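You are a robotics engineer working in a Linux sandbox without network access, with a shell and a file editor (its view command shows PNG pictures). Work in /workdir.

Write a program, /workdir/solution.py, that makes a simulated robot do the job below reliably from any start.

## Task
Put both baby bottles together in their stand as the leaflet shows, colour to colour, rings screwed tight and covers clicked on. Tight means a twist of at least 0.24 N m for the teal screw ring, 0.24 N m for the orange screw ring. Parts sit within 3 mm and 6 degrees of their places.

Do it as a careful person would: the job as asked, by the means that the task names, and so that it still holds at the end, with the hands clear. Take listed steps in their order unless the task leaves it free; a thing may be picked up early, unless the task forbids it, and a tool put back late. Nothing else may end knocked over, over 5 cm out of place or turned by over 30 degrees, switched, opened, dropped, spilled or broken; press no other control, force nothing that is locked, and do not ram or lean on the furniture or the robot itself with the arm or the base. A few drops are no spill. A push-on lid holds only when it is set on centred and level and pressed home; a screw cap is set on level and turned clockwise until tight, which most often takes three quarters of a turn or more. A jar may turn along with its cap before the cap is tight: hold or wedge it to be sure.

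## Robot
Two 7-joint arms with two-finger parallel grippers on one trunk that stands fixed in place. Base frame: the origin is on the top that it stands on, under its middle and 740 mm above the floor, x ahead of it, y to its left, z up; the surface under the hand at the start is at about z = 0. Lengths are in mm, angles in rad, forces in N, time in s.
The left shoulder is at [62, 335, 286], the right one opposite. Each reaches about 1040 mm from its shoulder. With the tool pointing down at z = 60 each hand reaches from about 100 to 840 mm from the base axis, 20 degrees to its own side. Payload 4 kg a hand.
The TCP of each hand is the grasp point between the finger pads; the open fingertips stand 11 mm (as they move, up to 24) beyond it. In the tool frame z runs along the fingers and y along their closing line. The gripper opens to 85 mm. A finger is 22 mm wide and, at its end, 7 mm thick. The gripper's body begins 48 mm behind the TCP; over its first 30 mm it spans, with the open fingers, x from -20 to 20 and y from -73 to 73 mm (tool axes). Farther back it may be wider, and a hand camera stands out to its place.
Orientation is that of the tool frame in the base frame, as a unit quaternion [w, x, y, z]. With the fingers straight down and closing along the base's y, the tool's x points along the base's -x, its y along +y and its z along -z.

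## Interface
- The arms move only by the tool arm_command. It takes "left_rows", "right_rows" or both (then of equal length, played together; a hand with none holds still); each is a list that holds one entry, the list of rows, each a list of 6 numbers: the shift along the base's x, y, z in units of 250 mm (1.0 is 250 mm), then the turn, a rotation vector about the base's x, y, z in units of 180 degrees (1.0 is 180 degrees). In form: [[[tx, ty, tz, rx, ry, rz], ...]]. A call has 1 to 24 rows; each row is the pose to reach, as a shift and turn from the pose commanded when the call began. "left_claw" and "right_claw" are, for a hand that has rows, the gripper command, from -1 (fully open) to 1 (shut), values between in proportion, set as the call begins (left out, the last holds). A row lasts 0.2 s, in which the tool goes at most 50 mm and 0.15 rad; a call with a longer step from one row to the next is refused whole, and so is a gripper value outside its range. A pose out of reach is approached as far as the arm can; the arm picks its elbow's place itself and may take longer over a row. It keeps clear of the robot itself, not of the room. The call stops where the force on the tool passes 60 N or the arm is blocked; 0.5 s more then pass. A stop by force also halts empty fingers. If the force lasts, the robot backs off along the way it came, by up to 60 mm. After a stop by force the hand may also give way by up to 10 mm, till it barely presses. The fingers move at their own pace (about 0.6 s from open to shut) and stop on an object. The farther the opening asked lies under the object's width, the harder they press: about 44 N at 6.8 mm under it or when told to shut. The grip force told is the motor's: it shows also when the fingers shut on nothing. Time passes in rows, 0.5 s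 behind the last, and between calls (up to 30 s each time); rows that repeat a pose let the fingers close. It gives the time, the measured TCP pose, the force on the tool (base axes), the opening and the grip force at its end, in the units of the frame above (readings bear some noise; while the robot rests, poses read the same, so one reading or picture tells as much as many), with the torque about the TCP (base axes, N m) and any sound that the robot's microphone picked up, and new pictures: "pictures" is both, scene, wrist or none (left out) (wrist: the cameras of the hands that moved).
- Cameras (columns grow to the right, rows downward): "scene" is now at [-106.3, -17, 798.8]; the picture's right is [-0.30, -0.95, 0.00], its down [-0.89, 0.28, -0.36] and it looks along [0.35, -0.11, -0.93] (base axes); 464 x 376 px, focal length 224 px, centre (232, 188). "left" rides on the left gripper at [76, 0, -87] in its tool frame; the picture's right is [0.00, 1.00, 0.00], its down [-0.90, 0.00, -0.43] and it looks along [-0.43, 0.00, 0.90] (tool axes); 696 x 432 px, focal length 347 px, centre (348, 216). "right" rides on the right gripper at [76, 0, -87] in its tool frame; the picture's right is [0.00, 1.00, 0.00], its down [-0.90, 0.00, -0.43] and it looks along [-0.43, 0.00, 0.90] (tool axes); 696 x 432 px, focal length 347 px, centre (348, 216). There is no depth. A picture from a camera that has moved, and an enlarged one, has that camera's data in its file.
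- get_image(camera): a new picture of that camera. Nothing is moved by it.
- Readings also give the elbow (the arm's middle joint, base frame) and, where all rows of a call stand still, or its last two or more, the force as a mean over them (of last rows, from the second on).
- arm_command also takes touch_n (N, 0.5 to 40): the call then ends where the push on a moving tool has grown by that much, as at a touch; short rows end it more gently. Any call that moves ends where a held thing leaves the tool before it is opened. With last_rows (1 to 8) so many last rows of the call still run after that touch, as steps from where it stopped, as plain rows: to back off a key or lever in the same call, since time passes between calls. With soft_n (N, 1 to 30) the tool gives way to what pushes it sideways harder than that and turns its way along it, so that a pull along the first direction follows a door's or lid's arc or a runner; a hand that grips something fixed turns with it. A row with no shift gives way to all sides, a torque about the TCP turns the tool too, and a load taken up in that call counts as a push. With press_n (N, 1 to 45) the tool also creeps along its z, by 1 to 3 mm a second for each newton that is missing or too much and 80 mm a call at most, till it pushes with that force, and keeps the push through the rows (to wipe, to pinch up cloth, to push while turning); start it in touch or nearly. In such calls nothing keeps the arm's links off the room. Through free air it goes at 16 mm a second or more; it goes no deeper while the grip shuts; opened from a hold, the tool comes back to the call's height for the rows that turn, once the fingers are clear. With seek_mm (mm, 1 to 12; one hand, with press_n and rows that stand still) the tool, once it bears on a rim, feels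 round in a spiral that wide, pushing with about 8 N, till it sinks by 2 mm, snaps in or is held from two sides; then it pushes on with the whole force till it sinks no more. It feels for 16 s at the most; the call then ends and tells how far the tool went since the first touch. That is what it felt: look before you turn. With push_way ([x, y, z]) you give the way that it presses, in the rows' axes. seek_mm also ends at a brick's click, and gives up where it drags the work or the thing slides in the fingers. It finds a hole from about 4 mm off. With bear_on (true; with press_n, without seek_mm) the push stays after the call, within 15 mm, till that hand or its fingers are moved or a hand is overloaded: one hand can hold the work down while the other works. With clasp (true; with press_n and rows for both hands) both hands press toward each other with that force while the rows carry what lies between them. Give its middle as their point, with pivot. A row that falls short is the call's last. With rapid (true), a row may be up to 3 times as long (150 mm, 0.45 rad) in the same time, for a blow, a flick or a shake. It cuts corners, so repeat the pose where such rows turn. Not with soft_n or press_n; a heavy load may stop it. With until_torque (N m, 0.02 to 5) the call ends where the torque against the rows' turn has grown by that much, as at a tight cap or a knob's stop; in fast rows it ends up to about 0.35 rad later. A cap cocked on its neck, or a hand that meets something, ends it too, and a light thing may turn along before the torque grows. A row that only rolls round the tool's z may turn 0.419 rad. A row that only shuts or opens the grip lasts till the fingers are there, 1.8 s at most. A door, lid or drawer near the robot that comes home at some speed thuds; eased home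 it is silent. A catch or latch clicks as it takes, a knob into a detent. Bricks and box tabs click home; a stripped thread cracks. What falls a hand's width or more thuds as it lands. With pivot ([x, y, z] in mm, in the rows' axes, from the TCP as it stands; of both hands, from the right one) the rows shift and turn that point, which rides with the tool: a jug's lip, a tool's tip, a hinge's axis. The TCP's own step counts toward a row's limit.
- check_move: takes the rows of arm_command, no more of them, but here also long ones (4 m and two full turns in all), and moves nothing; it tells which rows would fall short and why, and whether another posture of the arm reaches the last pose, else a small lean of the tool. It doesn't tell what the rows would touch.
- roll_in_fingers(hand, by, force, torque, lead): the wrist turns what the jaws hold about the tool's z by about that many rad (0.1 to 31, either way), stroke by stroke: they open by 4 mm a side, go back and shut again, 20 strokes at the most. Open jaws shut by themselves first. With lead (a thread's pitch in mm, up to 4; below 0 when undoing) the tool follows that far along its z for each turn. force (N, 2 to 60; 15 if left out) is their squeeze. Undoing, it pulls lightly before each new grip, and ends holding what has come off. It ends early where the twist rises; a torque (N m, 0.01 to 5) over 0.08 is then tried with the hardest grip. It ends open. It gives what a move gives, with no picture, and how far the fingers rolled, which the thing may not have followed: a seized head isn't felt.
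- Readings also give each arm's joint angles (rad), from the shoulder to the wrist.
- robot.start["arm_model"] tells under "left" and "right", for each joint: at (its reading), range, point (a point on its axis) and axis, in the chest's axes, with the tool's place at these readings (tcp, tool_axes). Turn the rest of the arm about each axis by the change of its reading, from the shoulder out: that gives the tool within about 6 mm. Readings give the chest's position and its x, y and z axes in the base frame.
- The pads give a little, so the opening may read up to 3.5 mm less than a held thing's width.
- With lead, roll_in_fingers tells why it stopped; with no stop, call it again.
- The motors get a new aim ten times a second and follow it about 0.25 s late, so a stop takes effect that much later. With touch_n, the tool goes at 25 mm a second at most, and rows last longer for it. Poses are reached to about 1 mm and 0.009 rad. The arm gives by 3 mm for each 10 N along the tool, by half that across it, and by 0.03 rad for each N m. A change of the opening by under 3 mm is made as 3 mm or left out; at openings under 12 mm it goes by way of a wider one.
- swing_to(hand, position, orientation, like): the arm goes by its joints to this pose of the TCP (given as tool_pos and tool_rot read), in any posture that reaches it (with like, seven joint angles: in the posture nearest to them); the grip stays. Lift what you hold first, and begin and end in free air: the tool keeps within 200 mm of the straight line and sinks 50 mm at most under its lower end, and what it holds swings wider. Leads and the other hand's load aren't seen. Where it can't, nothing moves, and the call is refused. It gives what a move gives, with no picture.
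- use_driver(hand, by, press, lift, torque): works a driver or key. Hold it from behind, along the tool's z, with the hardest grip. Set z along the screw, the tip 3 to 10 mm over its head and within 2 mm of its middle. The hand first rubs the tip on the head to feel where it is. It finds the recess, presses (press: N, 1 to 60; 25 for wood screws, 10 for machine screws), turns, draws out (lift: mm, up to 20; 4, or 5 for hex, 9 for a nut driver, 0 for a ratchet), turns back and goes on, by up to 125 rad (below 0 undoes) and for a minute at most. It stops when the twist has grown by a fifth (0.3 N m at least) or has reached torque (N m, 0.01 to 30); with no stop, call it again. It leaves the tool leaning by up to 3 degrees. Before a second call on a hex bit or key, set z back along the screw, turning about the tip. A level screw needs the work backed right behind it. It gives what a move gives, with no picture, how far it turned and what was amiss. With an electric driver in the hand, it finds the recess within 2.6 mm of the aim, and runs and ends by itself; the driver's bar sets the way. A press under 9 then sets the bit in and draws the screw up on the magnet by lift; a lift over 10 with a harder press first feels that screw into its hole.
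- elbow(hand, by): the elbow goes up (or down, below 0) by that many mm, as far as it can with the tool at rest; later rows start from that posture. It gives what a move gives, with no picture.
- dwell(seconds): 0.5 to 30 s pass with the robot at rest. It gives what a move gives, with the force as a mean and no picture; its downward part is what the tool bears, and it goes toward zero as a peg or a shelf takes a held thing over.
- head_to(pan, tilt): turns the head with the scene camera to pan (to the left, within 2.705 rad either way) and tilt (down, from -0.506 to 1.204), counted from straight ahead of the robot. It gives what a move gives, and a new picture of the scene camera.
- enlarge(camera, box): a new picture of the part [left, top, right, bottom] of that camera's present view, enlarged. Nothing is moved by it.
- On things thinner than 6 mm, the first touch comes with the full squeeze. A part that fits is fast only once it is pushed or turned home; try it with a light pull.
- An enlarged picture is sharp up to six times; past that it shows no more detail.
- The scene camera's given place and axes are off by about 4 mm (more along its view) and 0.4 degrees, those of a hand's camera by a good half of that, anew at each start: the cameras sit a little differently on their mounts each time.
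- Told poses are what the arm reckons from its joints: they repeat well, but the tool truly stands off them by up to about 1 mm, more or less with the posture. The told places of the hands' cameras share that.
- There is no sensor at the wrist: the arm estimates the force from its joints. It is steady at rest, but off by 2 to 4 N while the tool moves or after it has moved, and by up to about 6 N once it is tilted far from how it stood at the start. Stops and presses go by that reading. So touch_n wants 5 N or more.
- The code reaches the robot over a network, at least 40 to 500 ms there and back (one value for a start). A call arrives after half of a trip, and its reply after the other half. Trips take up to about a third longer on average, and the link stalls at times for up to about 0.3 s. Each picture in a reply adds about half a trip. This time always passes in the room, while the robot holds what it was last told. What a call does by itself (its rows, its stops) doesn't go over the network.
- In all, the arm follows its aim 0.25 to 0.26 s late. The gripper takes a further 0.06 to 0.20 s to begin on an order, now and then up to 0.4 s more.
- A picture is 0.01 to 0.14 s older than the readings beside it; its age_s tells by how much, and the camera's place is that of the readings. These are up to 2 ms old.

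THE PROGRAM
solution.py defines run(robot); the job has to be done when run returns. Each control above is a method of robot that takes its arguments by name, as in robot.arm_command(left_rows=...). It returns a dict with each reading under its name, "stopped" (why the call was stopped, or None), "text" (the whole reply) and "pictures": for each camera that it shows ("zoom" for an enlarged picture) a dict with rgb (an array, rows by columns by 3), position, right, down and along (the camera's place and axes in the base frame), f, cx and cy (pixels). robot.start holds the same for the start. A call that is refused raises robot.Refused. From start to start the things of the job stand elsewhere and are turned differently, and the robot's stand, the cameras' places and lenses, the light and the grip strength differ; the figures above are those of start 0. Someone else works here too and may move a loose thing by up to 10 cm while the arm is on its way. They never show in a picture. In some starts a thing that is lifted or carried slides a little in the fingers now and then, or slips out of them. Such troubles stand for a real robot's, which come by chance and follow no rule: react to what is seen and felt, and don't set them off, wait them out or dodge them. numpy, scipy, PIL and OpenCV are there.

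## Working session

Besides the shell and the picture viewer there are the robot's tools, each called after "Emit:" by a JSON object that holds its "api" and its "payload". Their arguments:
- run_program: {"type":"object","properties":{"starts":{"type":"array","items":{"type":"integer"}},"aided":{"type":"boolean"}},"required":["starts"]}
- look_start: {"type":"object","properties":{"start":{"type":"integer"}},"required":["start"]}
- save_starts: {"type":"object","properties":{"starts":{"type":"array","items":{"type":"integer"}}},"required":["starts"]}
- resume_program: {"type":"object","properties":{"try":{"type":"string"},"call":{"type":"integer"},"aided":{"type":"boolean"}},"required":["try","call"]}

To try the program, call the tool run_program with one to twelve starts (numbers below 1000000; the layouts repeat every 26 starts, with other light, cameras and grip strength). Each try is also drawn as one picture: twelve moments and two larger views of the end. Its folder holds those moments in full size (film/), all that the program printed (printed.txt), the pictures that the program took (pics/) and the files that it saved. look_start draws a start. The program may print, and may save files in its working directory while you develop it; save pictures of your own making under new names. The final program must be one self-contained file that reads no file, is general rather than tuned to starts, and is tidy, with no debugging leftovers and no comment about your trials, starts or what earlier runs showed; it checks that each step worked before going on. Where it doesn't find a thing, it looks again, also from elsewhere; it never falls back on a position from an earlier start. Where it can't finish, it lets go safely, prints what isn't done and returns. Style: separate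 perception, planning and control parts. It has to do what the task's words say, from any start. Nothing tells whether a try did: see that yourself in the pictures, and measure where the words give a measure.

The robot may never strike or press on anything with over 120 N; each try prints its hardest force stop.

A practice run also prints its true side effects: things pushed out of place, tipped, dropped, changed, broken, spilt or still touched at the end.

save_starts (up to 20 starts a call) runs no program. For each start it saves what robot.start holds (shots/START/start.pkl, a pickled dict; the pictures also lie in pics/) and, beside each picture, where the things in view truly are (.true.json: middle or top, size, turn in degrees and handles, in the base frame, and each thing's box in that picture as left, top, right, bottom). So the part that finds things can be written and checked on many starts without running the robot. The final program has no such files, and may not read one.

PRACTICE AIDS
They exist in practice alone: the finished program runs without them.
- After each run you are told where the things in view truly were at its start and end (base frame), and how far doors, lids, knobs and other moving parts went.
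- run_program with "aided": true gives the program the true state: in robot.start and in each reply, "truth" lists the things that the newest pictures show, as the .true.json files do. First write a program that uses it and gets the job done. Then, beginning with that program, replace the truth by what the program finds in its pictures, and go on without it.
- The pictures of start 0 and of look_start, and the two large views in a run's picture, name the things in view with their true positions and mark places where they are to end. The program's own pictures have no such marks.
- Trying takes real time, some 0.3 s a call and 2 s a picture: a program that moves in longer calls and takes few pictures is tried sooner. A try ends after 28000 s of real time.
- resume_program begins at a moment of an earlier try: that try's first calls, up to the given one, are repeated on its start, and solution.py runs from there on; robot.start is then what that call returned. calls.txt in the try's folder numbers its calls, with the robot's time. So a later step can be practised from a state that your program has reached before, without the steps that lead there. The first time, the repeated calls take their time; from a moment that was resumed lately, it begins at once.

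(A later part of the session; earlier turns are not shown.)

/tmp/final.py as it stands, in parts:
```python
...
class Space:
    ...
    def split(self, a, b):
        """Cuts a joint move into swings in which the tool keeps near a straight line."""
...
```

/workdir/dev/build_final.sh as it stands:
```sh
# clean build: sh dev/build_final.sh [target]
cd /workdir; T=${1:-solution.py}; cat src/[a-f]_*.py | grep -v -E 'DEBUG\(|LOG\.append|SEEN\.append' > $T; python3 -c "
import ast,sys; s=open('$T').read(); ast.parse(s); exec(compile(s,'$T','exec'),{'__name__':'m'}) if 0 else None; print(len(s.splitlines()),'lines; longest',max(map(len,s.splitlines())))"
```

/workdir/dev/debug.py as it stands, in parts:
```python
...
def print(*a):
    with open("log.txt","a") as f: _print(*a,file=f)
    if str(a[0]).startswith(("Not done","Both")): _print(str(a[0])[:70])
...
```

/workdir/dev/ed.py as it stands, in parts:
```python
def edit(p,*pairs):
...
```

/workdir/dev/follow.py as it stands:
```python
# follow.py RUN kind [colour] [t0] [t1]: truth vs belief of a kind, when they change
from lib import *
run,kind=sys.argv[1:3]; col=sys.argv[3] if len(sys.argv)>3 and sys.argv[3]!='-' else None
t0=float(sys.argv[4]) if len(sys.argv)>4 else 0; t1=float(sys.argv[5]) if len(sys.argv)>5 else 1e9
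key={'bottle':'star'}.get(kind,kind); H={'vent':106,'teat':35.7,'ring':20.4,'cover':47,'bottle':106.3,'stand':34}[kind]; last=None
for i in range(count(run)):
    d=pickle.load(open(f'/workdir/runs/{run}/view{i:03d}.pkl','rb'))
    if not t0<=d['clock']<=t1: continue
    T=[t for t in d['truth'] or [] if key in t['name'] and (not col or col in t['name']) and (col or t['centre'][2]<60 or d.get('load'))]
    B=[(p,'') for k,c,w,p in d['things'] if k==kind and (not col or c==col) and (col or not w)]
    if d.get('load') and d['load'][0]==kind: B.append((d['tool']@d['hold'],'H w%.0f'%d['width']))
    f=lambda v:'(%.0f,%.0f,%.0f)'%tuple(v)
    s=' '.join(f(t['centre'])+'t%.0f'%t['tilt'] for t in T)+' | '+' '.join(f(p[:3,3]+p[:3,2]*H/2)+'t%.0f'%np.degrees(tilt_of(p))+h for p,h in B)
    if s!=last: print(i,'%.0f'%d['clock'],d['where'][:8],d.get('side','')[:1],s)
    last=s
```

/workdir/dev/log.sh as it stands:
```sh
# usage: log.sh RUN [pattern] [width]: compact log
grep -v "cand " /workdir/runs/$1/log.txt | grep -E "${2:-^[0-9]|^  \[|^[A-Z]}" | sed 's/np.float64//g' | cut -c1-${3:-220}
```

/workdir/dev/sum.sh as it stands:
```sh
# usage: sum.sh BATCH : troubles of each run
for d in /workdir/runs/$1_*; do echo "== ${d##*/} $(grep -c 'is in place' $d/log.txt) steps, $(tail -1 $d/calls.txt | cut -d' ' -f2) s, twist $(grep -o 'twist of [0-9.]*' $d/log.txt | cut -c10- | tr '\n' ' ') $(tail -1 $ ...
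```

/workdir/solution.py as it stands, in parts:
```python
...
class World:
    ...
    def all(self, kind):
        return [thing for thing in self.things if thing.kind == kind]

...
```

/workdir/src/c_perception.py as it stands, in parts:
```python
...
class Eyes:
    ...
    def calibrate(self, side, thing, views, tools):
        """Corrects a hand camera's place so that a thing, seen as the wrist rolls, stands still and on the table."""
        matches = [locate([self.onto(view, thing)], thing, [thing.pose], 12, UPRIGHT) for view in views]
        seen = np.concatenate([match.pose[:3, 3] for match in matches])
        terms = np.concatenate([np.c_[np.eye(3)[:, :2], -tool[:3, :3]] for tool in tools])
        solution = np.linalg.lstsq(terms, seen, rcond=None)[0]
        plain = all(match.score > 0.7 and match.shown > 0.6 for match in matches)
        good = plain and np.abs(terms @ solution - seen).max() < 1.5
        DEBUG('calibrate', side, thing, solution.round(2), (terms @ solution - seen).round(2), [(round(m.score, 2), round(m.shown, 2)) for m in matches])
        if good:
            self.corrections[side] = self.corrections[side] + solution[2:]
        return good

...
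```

Emit:
{"api": "run_program", "payload": {"starts": [203,206,212,216,217,220,221,223,224,225,228,254], "aided": true}}

```text
start 203: the program ran to its end; ended at 866 s after 500 calls; force stops 0; side effects: none; picture: runs/038_start203/film.png
truly, at the start (base frame, mm): bottle stand middle [335.0, 138.0, 17.0], turned 152.0 degrees; teal star bottle middle [470.0, 191.0, 53.0], turned 50.0 degrees; vent tube middle [584.0, 526.0, 12.0], turned 63.0 degrees; bottle teat middle [385.0, 280.0, 18.0], turned 86.0 degrees; orange star bottle middle [61.0, -201.0, 53.0], turned 63.0 degrees; vent tube middle [236.0, -97.0, 12.0], turned 136.0 degrees; bottle teat middle [205.0, 341.0, 18.0], turned -146.0 degrees; teal screw ring middle [452.0, 453.0, 10.0], turned -41.0 degrees; teal bottle cover middle [468.0, 590.0, 24.0], turned 163.0 degrees; orange screw ring middle [264.0, 296.0, 10.0], turned -168.0 degrees; orange bottle cover middle [123.0, 194.0, 24.0], turned -35.0 degrees; bottle leaflet middle [558.0, -16.0, 133.0], turned -129.0 degrees; tube holder middle [590.0, 414.0, 33.0], turned 135.0 degrees; tube holder middle [81.0, -95.0, 33.0], turned 135.0 degrees
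truly, at the end (base frame, mm): bottle stand middle [335.0, 138.0, 17.0], turned 152.0 degrees; teal star bottle middle [377.0, 116.0, 61.0], turned 17.0 degrees; orange star bottle middle [292.0, 162.0, 61.0], turned 138.0 degrees; bottle teat middle [292.0, 161.0, 133.0], turned 156.0 degrees; teal screw ring middle [377.0, 116.0, 111.0], turned 19.0 degrees; teal bottle cover middle [377.0, 116.0, 134.0], turned 114.0 degrees; orange screw ring middle [292.0, 162.0, 111.0], turned -58.0 degrees; orange bottle cover middle [292.0, 162.0, 133.0], turned -53.0 degrees
Both bottles are put together.

start 206: the program ran to its end; ended at 769 s after 495 calls; force stops 0; side effects: none; picture: runs/038_start206/film.png
truly, at the start (base frame, mm): bottle stand middle [481.0, 164.0, 17.0], turned 128.0 degrees; teal star bottle middle [340.0, 61.0, 53.0], turned 14.0 degrees; vent tube middle [710.0, 35.0, 12.0], turned -69.0 degrees; bottle teat middle [662.0, 149.0, 18.0], turned -151.0 degrees; orange star bottle middle [439.0, -1.0, 53.0], turned 3.0 degrees; vent tube middle [132.0, 122.0, 12.0], turned -91.0 degrees; bottle teat middle [193.0, 207.0, 18.0], turned 180.0 degrees; teal screw ring middle [589.0, -39.0, 10.0], turned -5.0 degrees; teal bottle cover middle [782.0, 259.0, 24.0], turned 72.0 degrees; orange screw ring middle [321.0, 213.0, 10.0], turned 179.0 degrees; orange bottle cover middle [249.0, 26.0, 24.0], turned 180.0 degrees; bottle leaflet middle [584.0, -251.0, 133.0], turned 177.0 degrees; tube holder middle [140.0, 25.0, 33.0], turned 90.0 degrees
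truly, at the end (base frame, mm): bottle stand middle [481.0, 165.0, 17.0], turned 127.0 degrees; teal star bottle middle [511.0, 127.0, 61.0], turned -33.0 degrees; orange star bottle middle [452.0, 204.0, 61.0], turned -53.0 degrees; teal screw ring middle [511.0, 127.0, 111.0], turned 159.0 degrees; teal bottle cover middle [511.0, 127.0, 133.0], turned 64.0 degrees; orange screw ring middle [452.0, 204.0, 111.0], turned -67.0 degrees; orange bottle cover middle [452.0, 204.0, 133.0], turned -88.0 degrees
Both bottles are put together.

start 212: the program ran to its end; ended at 1117 s after 573 calls; force stops 0; side effects: none; picture: runs/038_start212/film.png
truly, at the start (base frame, mm): bottle stand middle [637.0, -194.0, 17.0], turned 116.0 degrees; teal star bottle middle [359.0, 77.0, 53.0], turned 103.0 degrees; vent tube middle [445.0, -208.0, 12.0], turned 20.0 degrees; bottle teat middle [435.0, -82.0, 18.0], turned 166.0 degrees; orange star bottle middle [493.0, 90.0, 53.0], turned -128.0 degrees; vent tube middle [842.0, -84.0, 12.0], turned 98.0 degrees; bottle teat middle [712.0, 32.0, 18.0], turned -64.0 degrees; teal screw ring middle [131.0, 4.0, 10.0], turned -109.0 degrees; teal bottle cover middle [335.0, -274.0, 24.0], turned -166.0 degrees; orange screw ring middle [817.0, 131.0, 10.0], turned 59.0 degrees; orange bottle cover middle [616.0, 44.0, 24.0], turned 165.0 degrees; bottle leaflet middle [678.0, 288.0, 133.0], turned -2.0 degrees; tube holder middle [240.0, -25.0, 33.0], turned -90.0 degrees
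truly, at the end (base frame, mm): bottle stand middle [647.0, -194.0, 17.0], turned 107.0 degrees; teal star bottle middle [660.0, -239.0, 61.0], turned -2.0 degrees; orange star bottle middle [632.0, -146.0, 61.0], turned 130.0 degrees; vent tube middle [633.0, -147.0, 74.0], turned -74.0 degrees; bottle teat middle [633.0, -147.0, 133.0], turned -176.0 degrees; teal screw ring middle [660.0, -239.0, 111.0], turned -99.0 degrees; teal bottle cover middle [660.0, -239.0, 133.0], turned -75.0 degrees; orange screw ring middle [632.0, -146.0, 111.0], turned 143.0 degrees; orange bottle cover middle [632.0, -146.0, 133.0], turned 161.0 degrees
Both bottles are put together.

start 216: the program ran to its end; ended at 1141 s after 616 calls; force stops 0; side effects: none; picture: runs/038_start216/film.png
truly, at the start (base frame, mm): bottle stand middle [537.0, 125.0, 17.0], turned 17.0 degrees; teal star bottle middle [695.0, 10.0, 53.0], turned -133.0 degrees; vent tube middle [982.0, 25.0, 12.0], turned -164.0 degrees; bottle teat middle [820.0, -127.0, 18.0], turned -142.0 degrees; orange star bottle middle [387.0, 175.0, 53.0], turned 114.0 degrees; vent tube middle [251.0, 175.0, 12.0], turned 123.0 degrees; bottle teat middle [378.0, -35.0, 18.0], turned 48.0 degrees; teal screw ring middle [484.0, -65.0, 10.0], turned 5.0 degrees; teal bottle cover middle [692.0, 127.0, 24.0], turned 108.0 degrees; orange screw ring middle [273.0, -38.0, 10.0], turned -154.0 degrees; orange bottle cover middle [288.0, 49.0, 24.0], turned -64.0 degrees; bottle leaflet middle [492.0, -283.0, 133.0], turned -171.0 degrees; tube holder middle [140.0, 25.0, 33.0], turned 90.0 degrees
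truly, at the end (base frame, mm): bottle stand middle [538.0, 123.0, 17.0], turned 17.0 degrees; teal star bottle middle [492.0, 109.0, 61.0], turned -177.0 degrees; orange star bottle middle [584.0, 137.0, 61.0], turned 12.0 degrees; teal bottle cover middle [492.0, 109.0, 133.0], turned 124.0 degrees; orange screw ring middle [584.0, 137.0, 111.0], turned 22.0 degrees; orange bottle cover middle [584.0, 137.0, 133.0], turned -13.0 degrees
Both bottles are put together.

start 217: the program ran to its end; ended at 762 s after 484 calls; force stops 0; side effects: none; picture: runs/038_start217/film.png
truly, at the start (base frame, mm): bottle stand middle [651.0, -26.0, 17.0], turned 173.0 degrees; teal star bottle middle [871.0, 35.0, 53.0], turned -136.0 degrees; vent tube middle [627.0, 174.0, 12.0], turned -7.0 degrees; bottle teat middle [694.0, 109.0, 18.0], turned -52.0 degrees; orange star bottle middle [488.0, -81.0, 53.0], turned -136.0 degrees; vent tube middle [303.0, -56.0, 12.0], turned 78.0 degrees; bottle teat middle [224.0, -141.0, 18.0], turned -114.0 degrees; teal screw ring middle [749.0, 260.0, 10.0], turned 5.0 degrees; teal bottle cover middle [786.0, 150.0, 24.0], turned 118.0 degrees; orange screw ring middle [338.0, 18.0, 10.0], turned -92.0 degrees; orange bottle cover middle [486.0, 114.0, 24.0], turned -120.0 degrees; bottle leaflet middle [703.0, -252.0, 133.0], turned -175.0 degrees; tube holder middle [240.0, 25.0, 33.0], turned 90.0 degrees
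truly, at the end (base frame, mm): bottle stand middle [650.0, -26.0, 17.0], turned 172.0 degrees; teal star bottle middle [698.0, -34.0, 61.0], turned 132.0 degrees; orange star bottle middle [603.0, -20.0, 61.0], turned -178.0 degrees; vent tube middle [604.0, -20.0, 74.0], turned -5.0 degrees; bottle teat middle [603.0, -20.0, 133.0], turned -175.0 degrees; teal screw ring middle [698.0, -34.0, 111.0], turned 83.0 degrees; teal bottle cover middle [698.0, -34.0, 133.0], turned 97.0 degrees; orange screw ring middle [603.0, -20.0, 111.0], turned 60.0 degrees; orange bottle cover middle [603.0, -20.0, 133.0], turned -121.0 degrees
Both bottles are put together.

start 220: the program ran to its end; ended at 1300 s after 675 calls; force stops 0; side effects: none; picture: runs/038_start220/film.png
truly, at the start (base frame, mm): bottle stand middle [515.0, -186.0, 17.0], turned 151.0 degrees; teal star bottle middle [396.0, -47.0, 53.0], turned -44.0 degrees; vent tube middle [314.0, -120.0, 12.0], turned -177.0 degrees; bottle teat middle [499.0, 37.0, 18.0], turned 63.0 degrees; orange star bottle middle [723.0, -265.0, 53.0], turned -169.0 degrees; vent tube middle [926.0, -132.0, 12.0], turned 0.0 degrees; bottle teat middle [656.0, -79.0, 18.0], turned -165.0 degrees; teal screw ring middle [338.0, -264.0, 10.0], turned 120.0 degrees; teal bottle cover middle [361.0, 48.0, 24.0], turned -22.0 degrees; orange screw ring middle [755.0, -111.0, 10.0], turned 172.0 degrees; orange bottle cover middle [629.0, 37.0, 24.0], turned 107.0 degrees; bottle leaflet middle [662.0, 253.0, 133.0], turned -9.0 degrees; tube holder middle [240.0, -25.0, 33.0], turned -90.0 degrees
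truly, at the end (base frame, mm): bottle stand middle [514.0, -186.0, 17.0], turned 151.0 degrees; teal star bottle middle [557.0, -210.0, 61.0], turned -157.0 degrees; orange star bottle middle [472.0, -162.0, 61.0], turned 77.0 degrees; vent tube middle [558.0, -210.0, 74.0], turned -134.0 degrees; teal screw ring middle [557.0, -210.0, 111.0], turned -43.0 degrees; teal bottle cover middle [557.0, -210.0, 133.0], turned -62.0 degrees; orange screw ring middle [472.0, -162.0, 111.0], turned -100.0 degrees; orange bottle cover middle [472.0, -162.0, 133.0], turned 35.0 degrees
Both bottles are put together.

start 221: the program ran to its end; ended at 896 s after 531 calls; force stops 0; side effects: none; picture: runs/038_start221/film.png
truly, at the start (base frame, mm): bottle stand middle [689.0, 188.0, 17.0], turned 172.0 degrees; teal star bottle middle [528.0, 57.0, 53.0], turned -34.0 degrees; vent tube middle [602.0, 40.0, 12.0], turned -180.0 degrees; bottle teat middle [703.0, 3.0, 18.0], turned -168.0 degrees; orange star bottle middle [415.0, 41.0, 53.0], turned 115.0 degrees; vent tube middle [272.0, -133.0, 12.0], turned -172.0 degrees; bottle teat middle [262.0, 114.0, 18.0], turned 22.0 degrees; teal screw ring middle [789.0, -25.0, 10.0], turned -72.0 degrees; teal bottle cover middle [622.0, -53.0, 24.0], turned 133.0 degrees; orange screw ring middle [370.0, 239.0, 10.0], turned -123.0 degrees; orange bottle cover middle [124.0, 103.0, 24.0], turned -69.0 degrees; tube holder middle [240.0, 25.0, 33.0], turned 90.0 degrees; bottle leaflet middle [584.0, -291.0, 133.0], turned -173.0 degrees
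truly, at the end (base frame, mm): bottle stand middle [690.0, 189.0, 17.0], turned 172.0 degrees; teal star bottle middle [737.0, 183.0, 61.0], turned -112.0 degrees; orange star bottle middle [643.0, 196.0, 61.0], turned 57.0 degrees; vent tube middle [642.0, 196.0, 74.0], turned -156.0 degrees; teal screw ring middle [737.0, 183.0, 111.0], turned 74.0 degrees; teal bottle cover middle [737.0, 183.0, 134.0], turned 174.0 degrees; orange screw ring middle [643.0, 196.0, 111.0], turned 70.0 degrees; orange bottle cover middle [643.0, 196.0, 133.0], turned 83.0 degrees
Both bottles are put together.

start 223: the program ran to its end; ended at 883 s after 554 calls; force stops 0; side effects: none; picture: runs/038_start223/film.png
truly, at the start (base frame, mm): bottle stand middle [196.0, 142.0, 17.0], turned 50.0 degrees; teal star bottle middle [430.0, -158.0, 53.0], turned -109.0 degrees; vent tube middle [412.0, 245.0, 12.0], turned 180.0 degrees; bottle teat middle [356.0, 211.0, 18.0], turned 93.0 degrees; orange star bottle middle [262.0, -50.0, 53.0], turned -156.0 degrees; vent tube middle [120.0, -196.0, 12.0], turned 38.0 degrees; bottle teat middle [302.0, -263.0, 18.0], turned -17.0 degrees; teal screw ring middle [260.0, -144.0, 10.0], turned 36.0 degrees; teal bottle cover middle [429.0, 125.0, 24.0], turned -134.0 degrees; orange screw ring middle [409.0, -478.0, 10.0], turned 122.0 degrees; orange bottle cover middle [426.0, -283.0, 24.0], turned -136.0 degrees; bottle leaflet middle [623.0, -61.0, 133.0], turned -83.0 degrees; tube holder middle [325.0, 310.0, 33.0], turned 180.0 degrees; tube holder middle [325.0, -410.0, 33.0], turned 180.0 degrees
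truly, at the end (base frame, mm): bottle stand middle [195.0, 142.0, 17.0], turned 50.0 degrees; teal star bottle middle [164.0, 106.0, 61.0], turned -85.0 degrees; vent tube middle [165.0, 106.0, 74.0], turned -152.0 degrees; bottle teat middle [164.0, 106.0, 133.0], turned 53.0 degrees; orange star bottle middle [226.0, 180.0, 61.0], turned -132.0 degrees; vent tube middle [226.0, 180.0, 74.0], turned -42.0 degrees; bottle teat middle [226.0, 181.0, 133.0], turned 94.0 degrees; teal screw ring middle [164.0, 106.0, 111.0], turned 98.0 degrees; teal bottle cover middle [164.0, 107.0, 134.0], turned -93.0 degrees; orange screw ring middle [226.0, 180.0, 111.0], turned 73.0 degrees; orange bottle cover middle [226.0, 180.0, 133.0], turned 16.0 degrees
Both bottles are put together.

start 224: the program ran to its end; ended at 793 s after 499 calls; force stops 0; side effects: none; picture: runs/038_start224/film.png
truly, at the start (base frame, mm): bottle stand middle [589.0, -136.0, 17.0], turned -97.0 degrees; teal star bottle middle [295.0, 63.0, 53.0], turned -16.0 degrees; vent tube middle [183.0, -115.0, 12.0], turned -156.0 degrees; bottle teat middle [379.0, 67.0, 18.0], turned -43.0 degrees; orange star bottle middle [417.0, -44.0, 53.0], turned -166.0 degrees; vent tube middle [857.0, -85.0, 12.0], turned -101.0 degrees; bottle teat middle [550.0, 14.0, 18.0], turned 164.0 degrees; teal screw ring middle [405.0, -178.0, 10.0], turned 109.0 degrees; teal bottle cover middle [321.0, -28.0, 24.0], turned -88.0 degrees; orange screw ring middle [761.0, 27.0, 10.0], turned 33.0 degrees; orange bottle cover middle [711.0, -67.0, 24.0], turned -62.0 degrees; bottle leaflet middle [471.0, 257.0, 133.0], turned 14.0 degrees; tube holder middle [240.0, -25.0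, 33.0], turned -90.0 degrees
truly, at the end (base frame, mm): bottle stand middle [590.0, -135.0, 17.0], turned -97.0 degrees; teal star bottle middle [597.0, -87.0, 61.0], turned -125.0 degrees; vent tube middle [585.0, -182.0, 74.0], turned 54.0 degrees; bottle teat middle [585.0, -182.0, 133.0], turned -156.0 degrees; orange star bottle middle [585.0, -182.0, 61.0], turned 123.0 degrees; vent tube middle [598.0, -88.0, 74.0], turned 122.0 degrees; bottle teat middle [597.0, -88.0, 133.0], turned 84.0 degrees; teal screw ring middle [597.0, -87.0, 111.0], turned -113.0 degrees; teal bottle cover middle [597.0, -87.0, 133.0], turned -161.0 degrees; orange screw ring middle [585.0, -182.0, 111.0], turned 129.0 degrees; orange bottle cover middle [585.0, -182.0, 133.0], turned -93.0 degrees
Both bottles are put together.

start 225: the program ran to its end; ended at 792 s after 504 calls; force stops 0; side effects: none; picture: runs/038_start225/film.png
truly, at the start (base frame, mm): bottle stand middle [579.0, -212.0, 17.0], turned -94.0 degrees; teal star bottle middle [318.0, -60.0, 53.0], turned -172.0 degrees; vent tube middle [354.0, 63.0, 12.0], turned -68.0 degrees; bottle teat middle [99.0, -171.0, 18.0], turned -35.0 degrees; orange star bottle middle [552.0, -55.0, 53.0], turned -46.0 degrees; vent tube middle [767.0, -247.0, 12.0], turned -104.0 degrees; bottle teat middle [467.0, 9.0, 18.0], turned 83.0 degrees; teal screw ring middle [469.0, -178.0, 10.0], turned -31.0 degrees; teal bottle cover middle [574.0, 47.0, 24.0], turned 124.0 degrees; orange screw ring middle [709.0, -46.0, 10.0], turned -4.0 degrees; orange bottle cover middle [688.0, 54.0, 24.0], turned -140.0 degrees; bottle leaflet middle [521.0, 251.0, 133.0], turned -7.0 degrees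; tube holder middle [190.0, -25.0, 33.0], turned -90.0 degrees
truly, at the end (base frame, mm): bottle stand middle [579.0, -212.0, 17.0], turned -94.0 degrees; teal star bottle middle [582.0, -165.0, 61.0], turned 118.0 degrees; vent tube middle [575.0, -261.0, 74.0], turned -14.0 degrees; bottle teat middle [575.0, -261.0, 133.0], turned -105.0 degrees; orange star bottle middle [575.0, -261.0, 61.0], turned -150.0 degrees; vent tube middle [583.0, -165.0, 74.0], turned 134.0 degrees; bottle teat middle [582.0, -165.0, 133.0], turned -26.0 degrees; teal screw ring middle [582.0, -165.0, 111.0], turned 94.0 degrees; teal bottle cover middle [582.0, -165.0, 133.0], turned 123.0 degrees; orange screw ring middle [575.0, -261.0, 111.0], turned 87.0 degrees; orange bottle cover middle [575.0, -261.0, 133.0], turned 179.0 degrees
Both bottles are put together.

start 228: the program ran to its end; ended at 886 s after 503 calls; force stops 0; side effects: none; picture: runs/038_start228/film.png
truly, at the start (base frame, mm): bottle stand middle [412.0, 206.0, 17.0], turned 115.0 degrees; teal star bottle middle [467.0, 32.0, 53.0], turned -110.0 degrees; vent tube middle [648.0, -67.0, 12.0], turned 119.0 degrees; bottle teat middle [451.0, -50.0, 18.0], turned -130.0 degrees; orange star bottle middle [592.0, 185.0, 53.0], turned 43.0 degrees; vent tube middle [246.0, -72.0, 12.0], turned 105.0 degrees; bottle teat middle [169.0, -160.0, 18.0], turned -3.0 degrees; teal screw ring middle [707.0, 76.0, 10.0], turned -168.0 degrees; teal bottle cover middle [974.0, -35.0, 24.0], turned 131.0 degrees; orange screw ring middle [367.0, 37.0, 10.0], turned -72.0 degrees; orange bottle cover middle [110.0, 173.0, 24.0], turned 60.0 degrees; bottle leaflet middle [454.0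, -277.0, 133.0], turned 173.0 degrees
truly, at the end (base frame, mm): bottle stand middle [411.0, 206.0, 17.0], turned 116.0 degrees; teal star bottle middle [433.0, 164.0, 61.0], turned -133.0 degrees; vent tube middle [390.0, 249.0, 74.0], turned 30.0 degrees; orange star bottle middle [390.0, 249.0, 61.0], turned -64.0 degrees; bottle teat middle [390.0, 249.0, 133.0], turned 11.0 degrees; teal screw ring middle [433.0, 164.0, 111.0], turned -74.0 degrees; teal bottle cover middle [433.0, 164.0, 133.0], turned -150.0 degrees; orange screw ring middle [390.0, 249.0, 111.0], turned 67.0 degrees; orange bottle cover middle [390.0, 249.0, 133.0], turned 59.0 degrees
Both bottles are put together.

start 254: the program ran to its end; ended at 875 s after 541 calls; force stops 0; side effects: none; picture: runs/038_start254/film.png
truly, at the start (base frame, mm): bottle stand middle [412.0, 206.0, 17.0], turned 115.0 degrees; teal star bottle middle [467.0, 32.0, 53.0], turned -110.0 degrees; vent tube middle [648.0, -67.0, 12.0], turned 119.0 degrees; bottle teat middle [451.0, -49.0, 18.0], turned -130.0 degrees; orange star bottle middle [592.0, 186.0, 53.0], turned 43.0 degrees; vent tube middle [246.0, -72.0, 12.0], turned 105.0 degrees; bottle teat middle [169.0, -160.0, 18.0], turned -3.0 degrees; teal screw ring middle [707.0, 77.0, 10.0], turned -168.0 degrees; teal bottle cover middle [974.0, -34.0, 24.0], turned 131.0 degrees; orange screw ring middle [367.0, 38.0, 10.0], turned -72.0 degrees; orange bottle cover middle [110.0, 173.0, 24.0], turned 60.0 degrees; bottle leaflet middle [454.0, -277.0, 133.0], turned 173.0 degrees; tube holder middle [140.0, 25.0, 33.0], turned 90.0 degrees
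truly, at the end (base frame, mm): bottle stand middle [412.0, 207.0, 17.0], turned 115.0 degrees; teal star bottle middle [433.0, 164.0, 61.0], turned -147.0 degrees; orange star bottle middle [392.0, 251.0, 61.0], turned -21.0 degrees; teal bottle cover middle [433.0, 164.0, 133.0], turned -160.0 degrees; orange bottle cover middle [392.0, 251.0, 133.0], turned 60.0 degrees
Both bottles are put together.
```

```bash
cd /workdir; sh dev/sum.sh 038 170 30; cd dev;  python follow.py 038_start212 stand - | cut -c1-120 | tail -32
```

```text
== 038_start203 10 steps, 866.0 s, twist 0.49 0.58  Both bottles are put together.
== 038_start206 10 steps, 769.4 s, twist 0.52 0.82  Both bottles are put together.
== 038_start212 10 steps, 1116.7 s, twist 0.60 0.61  Both bottles are put together.
41 s: the left camera's views of the orange ring do not agree
68 s: the left camera's views of the teat do not agree
95 s: the left camera's views of the teat do not agree
129 s: the right camera's views of the orange ring do not agree
147 s: the right camera's views of the teat do not agree
175 s: the right camera's views of the teat do not agree
1014 s: the orange cover slipped out of the right hand
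== 038_start216 10 steps, 1140.8 s, twist 0.76 1.03  Both bottles are put together.
1008 s: the orange cover slipped out of the left hand
== 038_start217 10 steps, 762.1 s, twist 0.67 0.70  Both bottles are put together.
== 038_start220 10 steps, 1300.0 s, twist 0.68 0.42  Both bottles are put together.
174 s: the vent slipped out of the right hand
1100 s: the orange cover slipped out of the left hand
== 038_start221 10 steps, 895.6 s, twist 0.48 0.66  Both bottles are put together.
170 s: the vent slipped out of the right hand
306 s: the teat slipped out of the left hand
== 038_start223 10 steps, 883.0 s, twist 0.69 0.48  Both bottles are put together.
== 038_start224 10 steps, 793.0 s, twist 0.54 0.61  Both bottles are put together.
== 038_start225 10 steps, 791.5 s, twist 0.50 0.67  Both bottles are put together.
== 038_start228 10 steps, 885.8 s, twist 0.81 0.71  Both bottles are put together.
== 038_start254 10 steps, 875.4 s, twist 0.67 0.68  Both bottles are put together.
0 10 mosaic  (637,-194,17)t0 | 
1 27 calibrat l (637,-194,17)t0 | (640,-192,17)t0
7 81 calibrat l (637,-194,17)t0 | (641,-194,17)t0
16 161 calibrat r (637,-194,17)t0 | (636,-193,17)t0
20 185 take r (637,-194,17)t0 | (637,-194,17)t0
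24 203 lower r (637,-194,17)t0 | (638,-195,17)t0
38 292 lower r (637,-194,17)t0 | (637,-195,17)t0
50 399 mount l (637,-194,17)t0 | (636,-195,17)t0
55 438 lower r (637,-194,17)t0 | (637,-195,17)t0
56 441 lower r (637,-194,17)t0 | (637,-194,17)t0
57 454 mount r (637,-194,17)t0 | (638,-194,17)t0
63 485 lower r (637,-194,17)t0 | (638,-193,17)t0
64 492 mount r (637,-194,17)t0 | (639,-193,17)t0
69 520 lower r (637,-194,17)t0 | (639,-194,17)t0
73 622 around r (647,-194,17)t0 | (639,-195,17)t0
74 642 around l (647,-194,17)t0 | (645,-194,17)t0
75 728 take l (647,-194,17)t0 | (645,-193,17)t0
80 752 lower l (647,-194,17)t0 | (645,-194,17)t0
81 762 mount l (647,-194,17)t0 | (644,-194,17)t0
83 867 around l (646,-194,17)t0 | (645,-193,17)t0
85 947 take r (647,-194,17)t0 | (646,-193,17)t0
90 971 lower r (647,-194,17)t0 | (646,-194,17)t0
91 980 mount r (647,-194,17)t0 | (647,-194,17)t0
93 1002 take r (647,-194,17)t0 | (646,-194,17)t0
102 1081 lower r (647,-194,17)t0 | (647,-193,17)t0
103 1087 lower r (647,-194,17)t0 | (648,-192,17)t0
```

```bash
cd /workdir/dev; sh log.sh 038_start212 "calibrate (left|right)" 250; sh log.sh 038_start212 "." 250 | awk '/v69 /{f=1} f' | head -16; awk '$2>524 && $2<615 {printf "%s %s %s; ", $1,$2,substr($4,1,5)}' ../runs/038_start212/calls.txt; python follow.py 038_start212 ring teal 515 650; python follow.py 038_start212 bottle - 515 650 | cut -c1-200
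```

```text
  [41] calibrate left orange ring [ 8.1598e+02  1.3182e+02 -3.5000e-01  1.4000e+00  3.3900e+00] [-0.64  0.16  0.66 -0.36 -0.07  1.73  1.   -0.08 -2.39] [((0.96), (1.0)), ((0.97), (1.0)), ((0.97), (1.0))]
  [68] calibrate left teat [434.29 -80.89  -1.77   1.55   8.15] [ 0.28 -0.14 -2.49 -0.29 -0.18 -0.68  0.01  0.31  3.17] [((0.97), (1.0)), ((0.98), (1.0)), ((1.0), (1.0))]
  [95] calibrate left teat [712.01  31.78  -2.48   1.62  10.83] [-0.2  -0.33  0.14  0.53  0.3  -1.64 -0.34  0.03  1.5 ] [((0.95), (1.0)), ((0.98), (1.0)), ((0.99), (1.0))]
  [129] calibrate right orange ring [ 8.1658e+02  1.3127e+02  3.9000e-01  9.1000e-01 -6.0000e+00] [-0.19 -0.59  1.26  0.28  0.3  -1.87 -0.1   0.29  0.61] [((0.98), (1.0)), ((0.99), (1.0)), ((0.99), (1.0))]
  [147] calibrate right teat [435.36 -81.75  -0.7    0.9   -2.55] [-0.09 -0.44 -0.33  0.46  0.18  3.1  -0.37  0.26 -2.78] [((0.96), (1.0)), ((1.0), (1.0)), ((0.97), (1.0))]
  [175] calibrate right teat [ 7.1209e+02  3.1510e+01 -9.2000e-01  9.0000e-01 -2.8000e-01] [ 0.22 -0.37 -0.33 -0.49  0.27  1.71  0.27  0.1  -1.37] [((0.95), (1.0)), ((0.99), (1.0)), ((0.99), (1.0))]
     v69 lower:r@520 | held teal ring,False,0.92,0.93,0.86,0.5,0.9 | stand,0.89,0.36,0.9 | teat,teal,0.93,0.73,1.5 | teat,orange,1.0,0.29,3.3
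  [530] lower teal ring [-0.3  0.2 -1.6] [-0.1  0.5  2.1] 52.8 32.7
     v70 lower:r@525 | held teal ring,False,0.96,0.96,0.79,0.1,0.9 | stand,0.6,0.5,1.2 | teat,teal,1.0,0.31,1.7
     v71 mount:r@534 | set teal ring,0.83,0.6,[-1.2,-1.6,-0.0]
  [570] stroke 5.2 3.5 1.7 48.0
  [602] stroke 10.4 8.1 1.5 47.4
     v72 come_over:r@539 | stand,0.92,0.37,1.3 | teal ring,teal,0.97,0.61,2.2 | teat,orange,0.98,0.25,3.4
     v73 around:r@622 | stand,0.59,0.39,9.0 | teal ring,teal,1.0,0.52,1.4 | teat,orange,0.97,1.0,5.7
  [662]    step [-0.003  0.004 -0.065] [-0.4  0.4  0.6] -0.19 53.8 52.5
  [667]    step [-0.004  0.006 -0.12 ] [0.4 0.8 0.6] -0.29 53.8 51.8
  [671]    step [-0.006  0.004 -0.17 ] [0.8 1.1 0.6] -0.57 53.8 51.8
  [687] twist 0.6 -0.1 [-0.06 -0.06  0.8 ] [ 0.29  0.44 -0.82] 37.2 34.9 52.8 51.8
     v74 around:l@642 | stand,0.65,0.38,1.6 | teal ring,teal,0.94,0.61,2.0 | teat,orange,1.0,0.31,4.2
687 s: the teal ring took a twist of 0.60 N m
715 s: the ring of the teal bottle is in place
     v75 take:l@728 | holder,0.84,0.26,3.2 | orange ring,0.95,1.0,2.0
250 524.9 arm_c; 251 525.1 get_i; 252 526.5 arm_c; 253 527.7 arm_c; 254 530.4 arm_c; 255 532.0 arm_c; 256 533.5 arm_c; 257 533.7 get_i; 258 535.2 arm_c; 259 537.4 arm_c; 260 539.3 swing; 261 539.5 get_i; 262 542.7 arm_c; 263 547.1 arm_c; 264 551.5 arm_c; 265 552.6 arm_c; 266 554.3 arm_c; 267 555.6 arm_c; 268 557.4 arm_c; 269 559.5 arm_c; 270 561.9 arm_c; 271 564.0 arm_c; 272 566.1 arm_c; 273 568.3 arm_c; 274 570.4 arm_c; 275 572.8 arm_c; 276 573.9 arm_c; 277 578.5 arm_c; 278 583.0 arm_c; 279 584.2 arm_c; 280 585.9 arm_c; 281 587.3 arm_c; 282 589.0 arm_c; 283 591.1 arm_c; 284 593.3 arm_c; 285 595.4 arm_c; 286 597.5 arm_c; 287 599.7 arm_c; 288 601.8 arm_c; 289 603.8 arm_c; 290 604.9 arm_c; 291 606.6 arm_c; 292 609.4 arm_c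; 293 612.1 swing; 68 517 mount r (655,-253,241)t1 | (655,-258,241)t0H w53
69 520 lower r (660,-238,179)t0 | (661,-238,175)t0H w53
70 525 lower r (659,-240,145)t0 | (660,-239,140)t0H w53
71 534 mount r (658,-239,116)t0 | (660,-239,116)t0
73 622 around r (662,-241,111)t0 | (660,-240,111)t0
74 642 around l (660,-240,111)t0 | (660,-240,111)t0
68 517 mount r (658,-239,61)t0 (616,-149,61)t0 | 
71 534 mount r  | 
```

```bash
cd /workdir/dev; python - <<'E'
import re,glob,numpy as np
for f in sorted(glob.glob('/workdir/runs/03[4568]*/log.txt')):
    L=[l for l in open(f) if ' calibrate ' in l and l.startswith('  [')]
    out=[]
    for l in L:
        a=re.findall(r'\[([^\[\]]*)\]',l); sol=np.array(a[1].split(),float); res=np.array(a[2].split(),float)
        out.append((l.split()[2][0],l.split()[3][:2],sol[2:].round(1).tolist(),round(abs(res).max(),1)))
    if len(out)>2: print(f.split('/')[-2],out)
E
```

```text
034_start153 [('l', 'or', [3.2, 3.0, 1.9], np.float64(1.8)), ('l', 'te', [3.5, 2.9, 1.2], np.float64(0.1)), ('r', 'or', [-2.1, -1.0, 2.9], np.float64(0.8))]
036_start186 [('l', 'or', [1.0, 0.7, 2.3], np.float64(1.0)), ('r', 'or', [-0.5, -0.4, -2.6], np.float64(1.5)), ('r', 'te', [-1.0, -0.2, 0.3], np.float64(3.3)), ('r', 'te', [-1.6, -0.1, 1.5], np.float64(1.2))]
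038_start212 [('l', 'or', [-0.4, 1.4, 3.4], np.float64(2.4)), ('l', 'te', [-1.8, 1.6, 8.2], np.float64(3.2)), ('l', 'te', [-2.5, 1.6, 10.8], np.float64(1.6)), ('r', 'or', [0.4, 0.9, -6.0], np.float64(1.9)), ('r', 'te', [-0.7, 0.9, -2.6], np.float64(3.1)), ('r', 'te', [-0.9, 0.9, -0.3], np.float64(1.7))]
```

```bash
cd /workdir/dev; cp -r ../src src_038; PYTHONPATH=. python - <<'E'
from ed import edit
edit('src/c_perception.py',
('good = plain and np.abs(terms @ solution - seen).max() < 1.5','good = plain and np.all(np.abs(terms @ solution - seen).reshape(-1, 3) < (1.5, 1.5, 3))'))
E
cd ..; cat dev/build_inj.sh; cat dev/inject.py 2>/dev/null | head -60; sh dev/build_inj.sh 7 2 "bottle vent teat ring cover"; tail -5 solution.py
```

```text
# usage: build_inj.sh SEED NDROP "kinds"
cd /workdir; (cat src/[a-f]_*.py dev/debug.py; echo "SEED,NDROP,KINDS=$1,$2,'$3'.split()"; cat dev/inject.py) > solution.py; python3 -m py_compile solution.py
# fault injection (dev only): drops some parts on their way
INJ={}
_travel,_init2=Job.travel,Job.__init__
def init2(self,robot):
    _init2(self,robot); rng=INJ['rng']=np.random.default_rng(int(robot.start['pictures']['scene']['rgb'].sum())+SEED)
    INJ['plan']={k:int(rng.integers(2)) for k in rng.choice(KINDS,min(NDROP,len(KINDS)),replace=False)}; INJ['seen']={}
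    print('INJECT plan',{str(k):v for k,v in INJ['plan'].items()})
def travel(self,hand,q):
    part=hand.load; rng=INJ['rng']
    if part and part.kind in INJ['plan'] and inspect.stack()[2].function=='mount':
        s=INJ['seen'].setdefault(part.kind,[])
        if part not in s: s.append(part)
        if s.index(part)==INJ['plan'][part.kind]:
            del INJ['plan'][part.kind]
            space=self.planner.space(hand.side); way=[hand.joints]+space.path(hand.joints,q,hand.balls(),self.planner.rng)
            u=rng.choice([0,rng.random(),rng.random(),rng.uniform(0.7,0.999)])*(len(way)-1); i=int(u)
            for p in way[1:i+1]+([way[i]+(u-i)*(way[i+1]-way[i])] if u>i+0.05 else []): hand.swing(p)
            for _ in range(60):
                a=rng.random()*6.28; ax=np.array([np.cos(a),np.sin(a),0]); tilt=rng.choice([0.2,rng.uniform(0,1.0)]); b=rng.random()*6.28; sh=rng.uniform(0,50)*np.array([np.cos(b),np.sin(b),0])
                g=[frame(hand.pose[:3,3]+k*sh,rot_about(ax,t)@hand.pose[:3,:3]) for k,t in((0,tilt/2),(0,tilt),(1,tilt+0.2))]
                qq=hand.joints; ok=True
                for x in g:
                    qq,m=hand.arm.follow(qq,x[None],8); ok=ok and m[0]<1.5 and space.spare(qq,hand.balls())[0]>8 and hand.arm.room(qq)[0]>0.1
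                if ok: break
            else: tilt,sh,g=0,ORIGIN,None
            w=hand.width
            if g: hand.glide(g[1])
            print('INJECT drop',part,'at',hand.pose[:3,3].round(),'tilt %.1f'%tilt_of(hand.pose@hand.hold),'[%.0f]'%self.link.readings['clock'])
            sc=np.array([[1/3],[2/3],[1],[1]])
            self.link.call('arm_command',**{hand.side+'_rows':[np.c_[sc*sh/250,sc*(0.2 if g else 0)*ax/np.pi].tolist()],hand.side+'_claw':float(1-min(85,w+(45 if part.kind in('vent','teat') else 25))/42.5)})
            hand.grip(FITTINGS[part.kind].squeeze)
            raise Trouble(f"the {part} slipped out of the {hand.side} hand")
    return _travel(self,hand,q)
Job.travel,Job.__init__=travel,init2
            self.link.call('arm_command',**{hand.side+'_rows':[np.c_[sc*sh/250,sc*(0.2 if g else 0)*ax/np.pi].tolist()],hand.side+'_claw':float(1-min(85,w+(45 if part.kind in('vent','teat') else 25))/42.5)})
            hand.grip(FITTINGS[part.kind].squeeze)
            raise Trouble(f"the {part} slipped out of the {hand.side} hand")
    return _travel(self,hand,q)
Job.travel,Job.__init__=travel,init2
```

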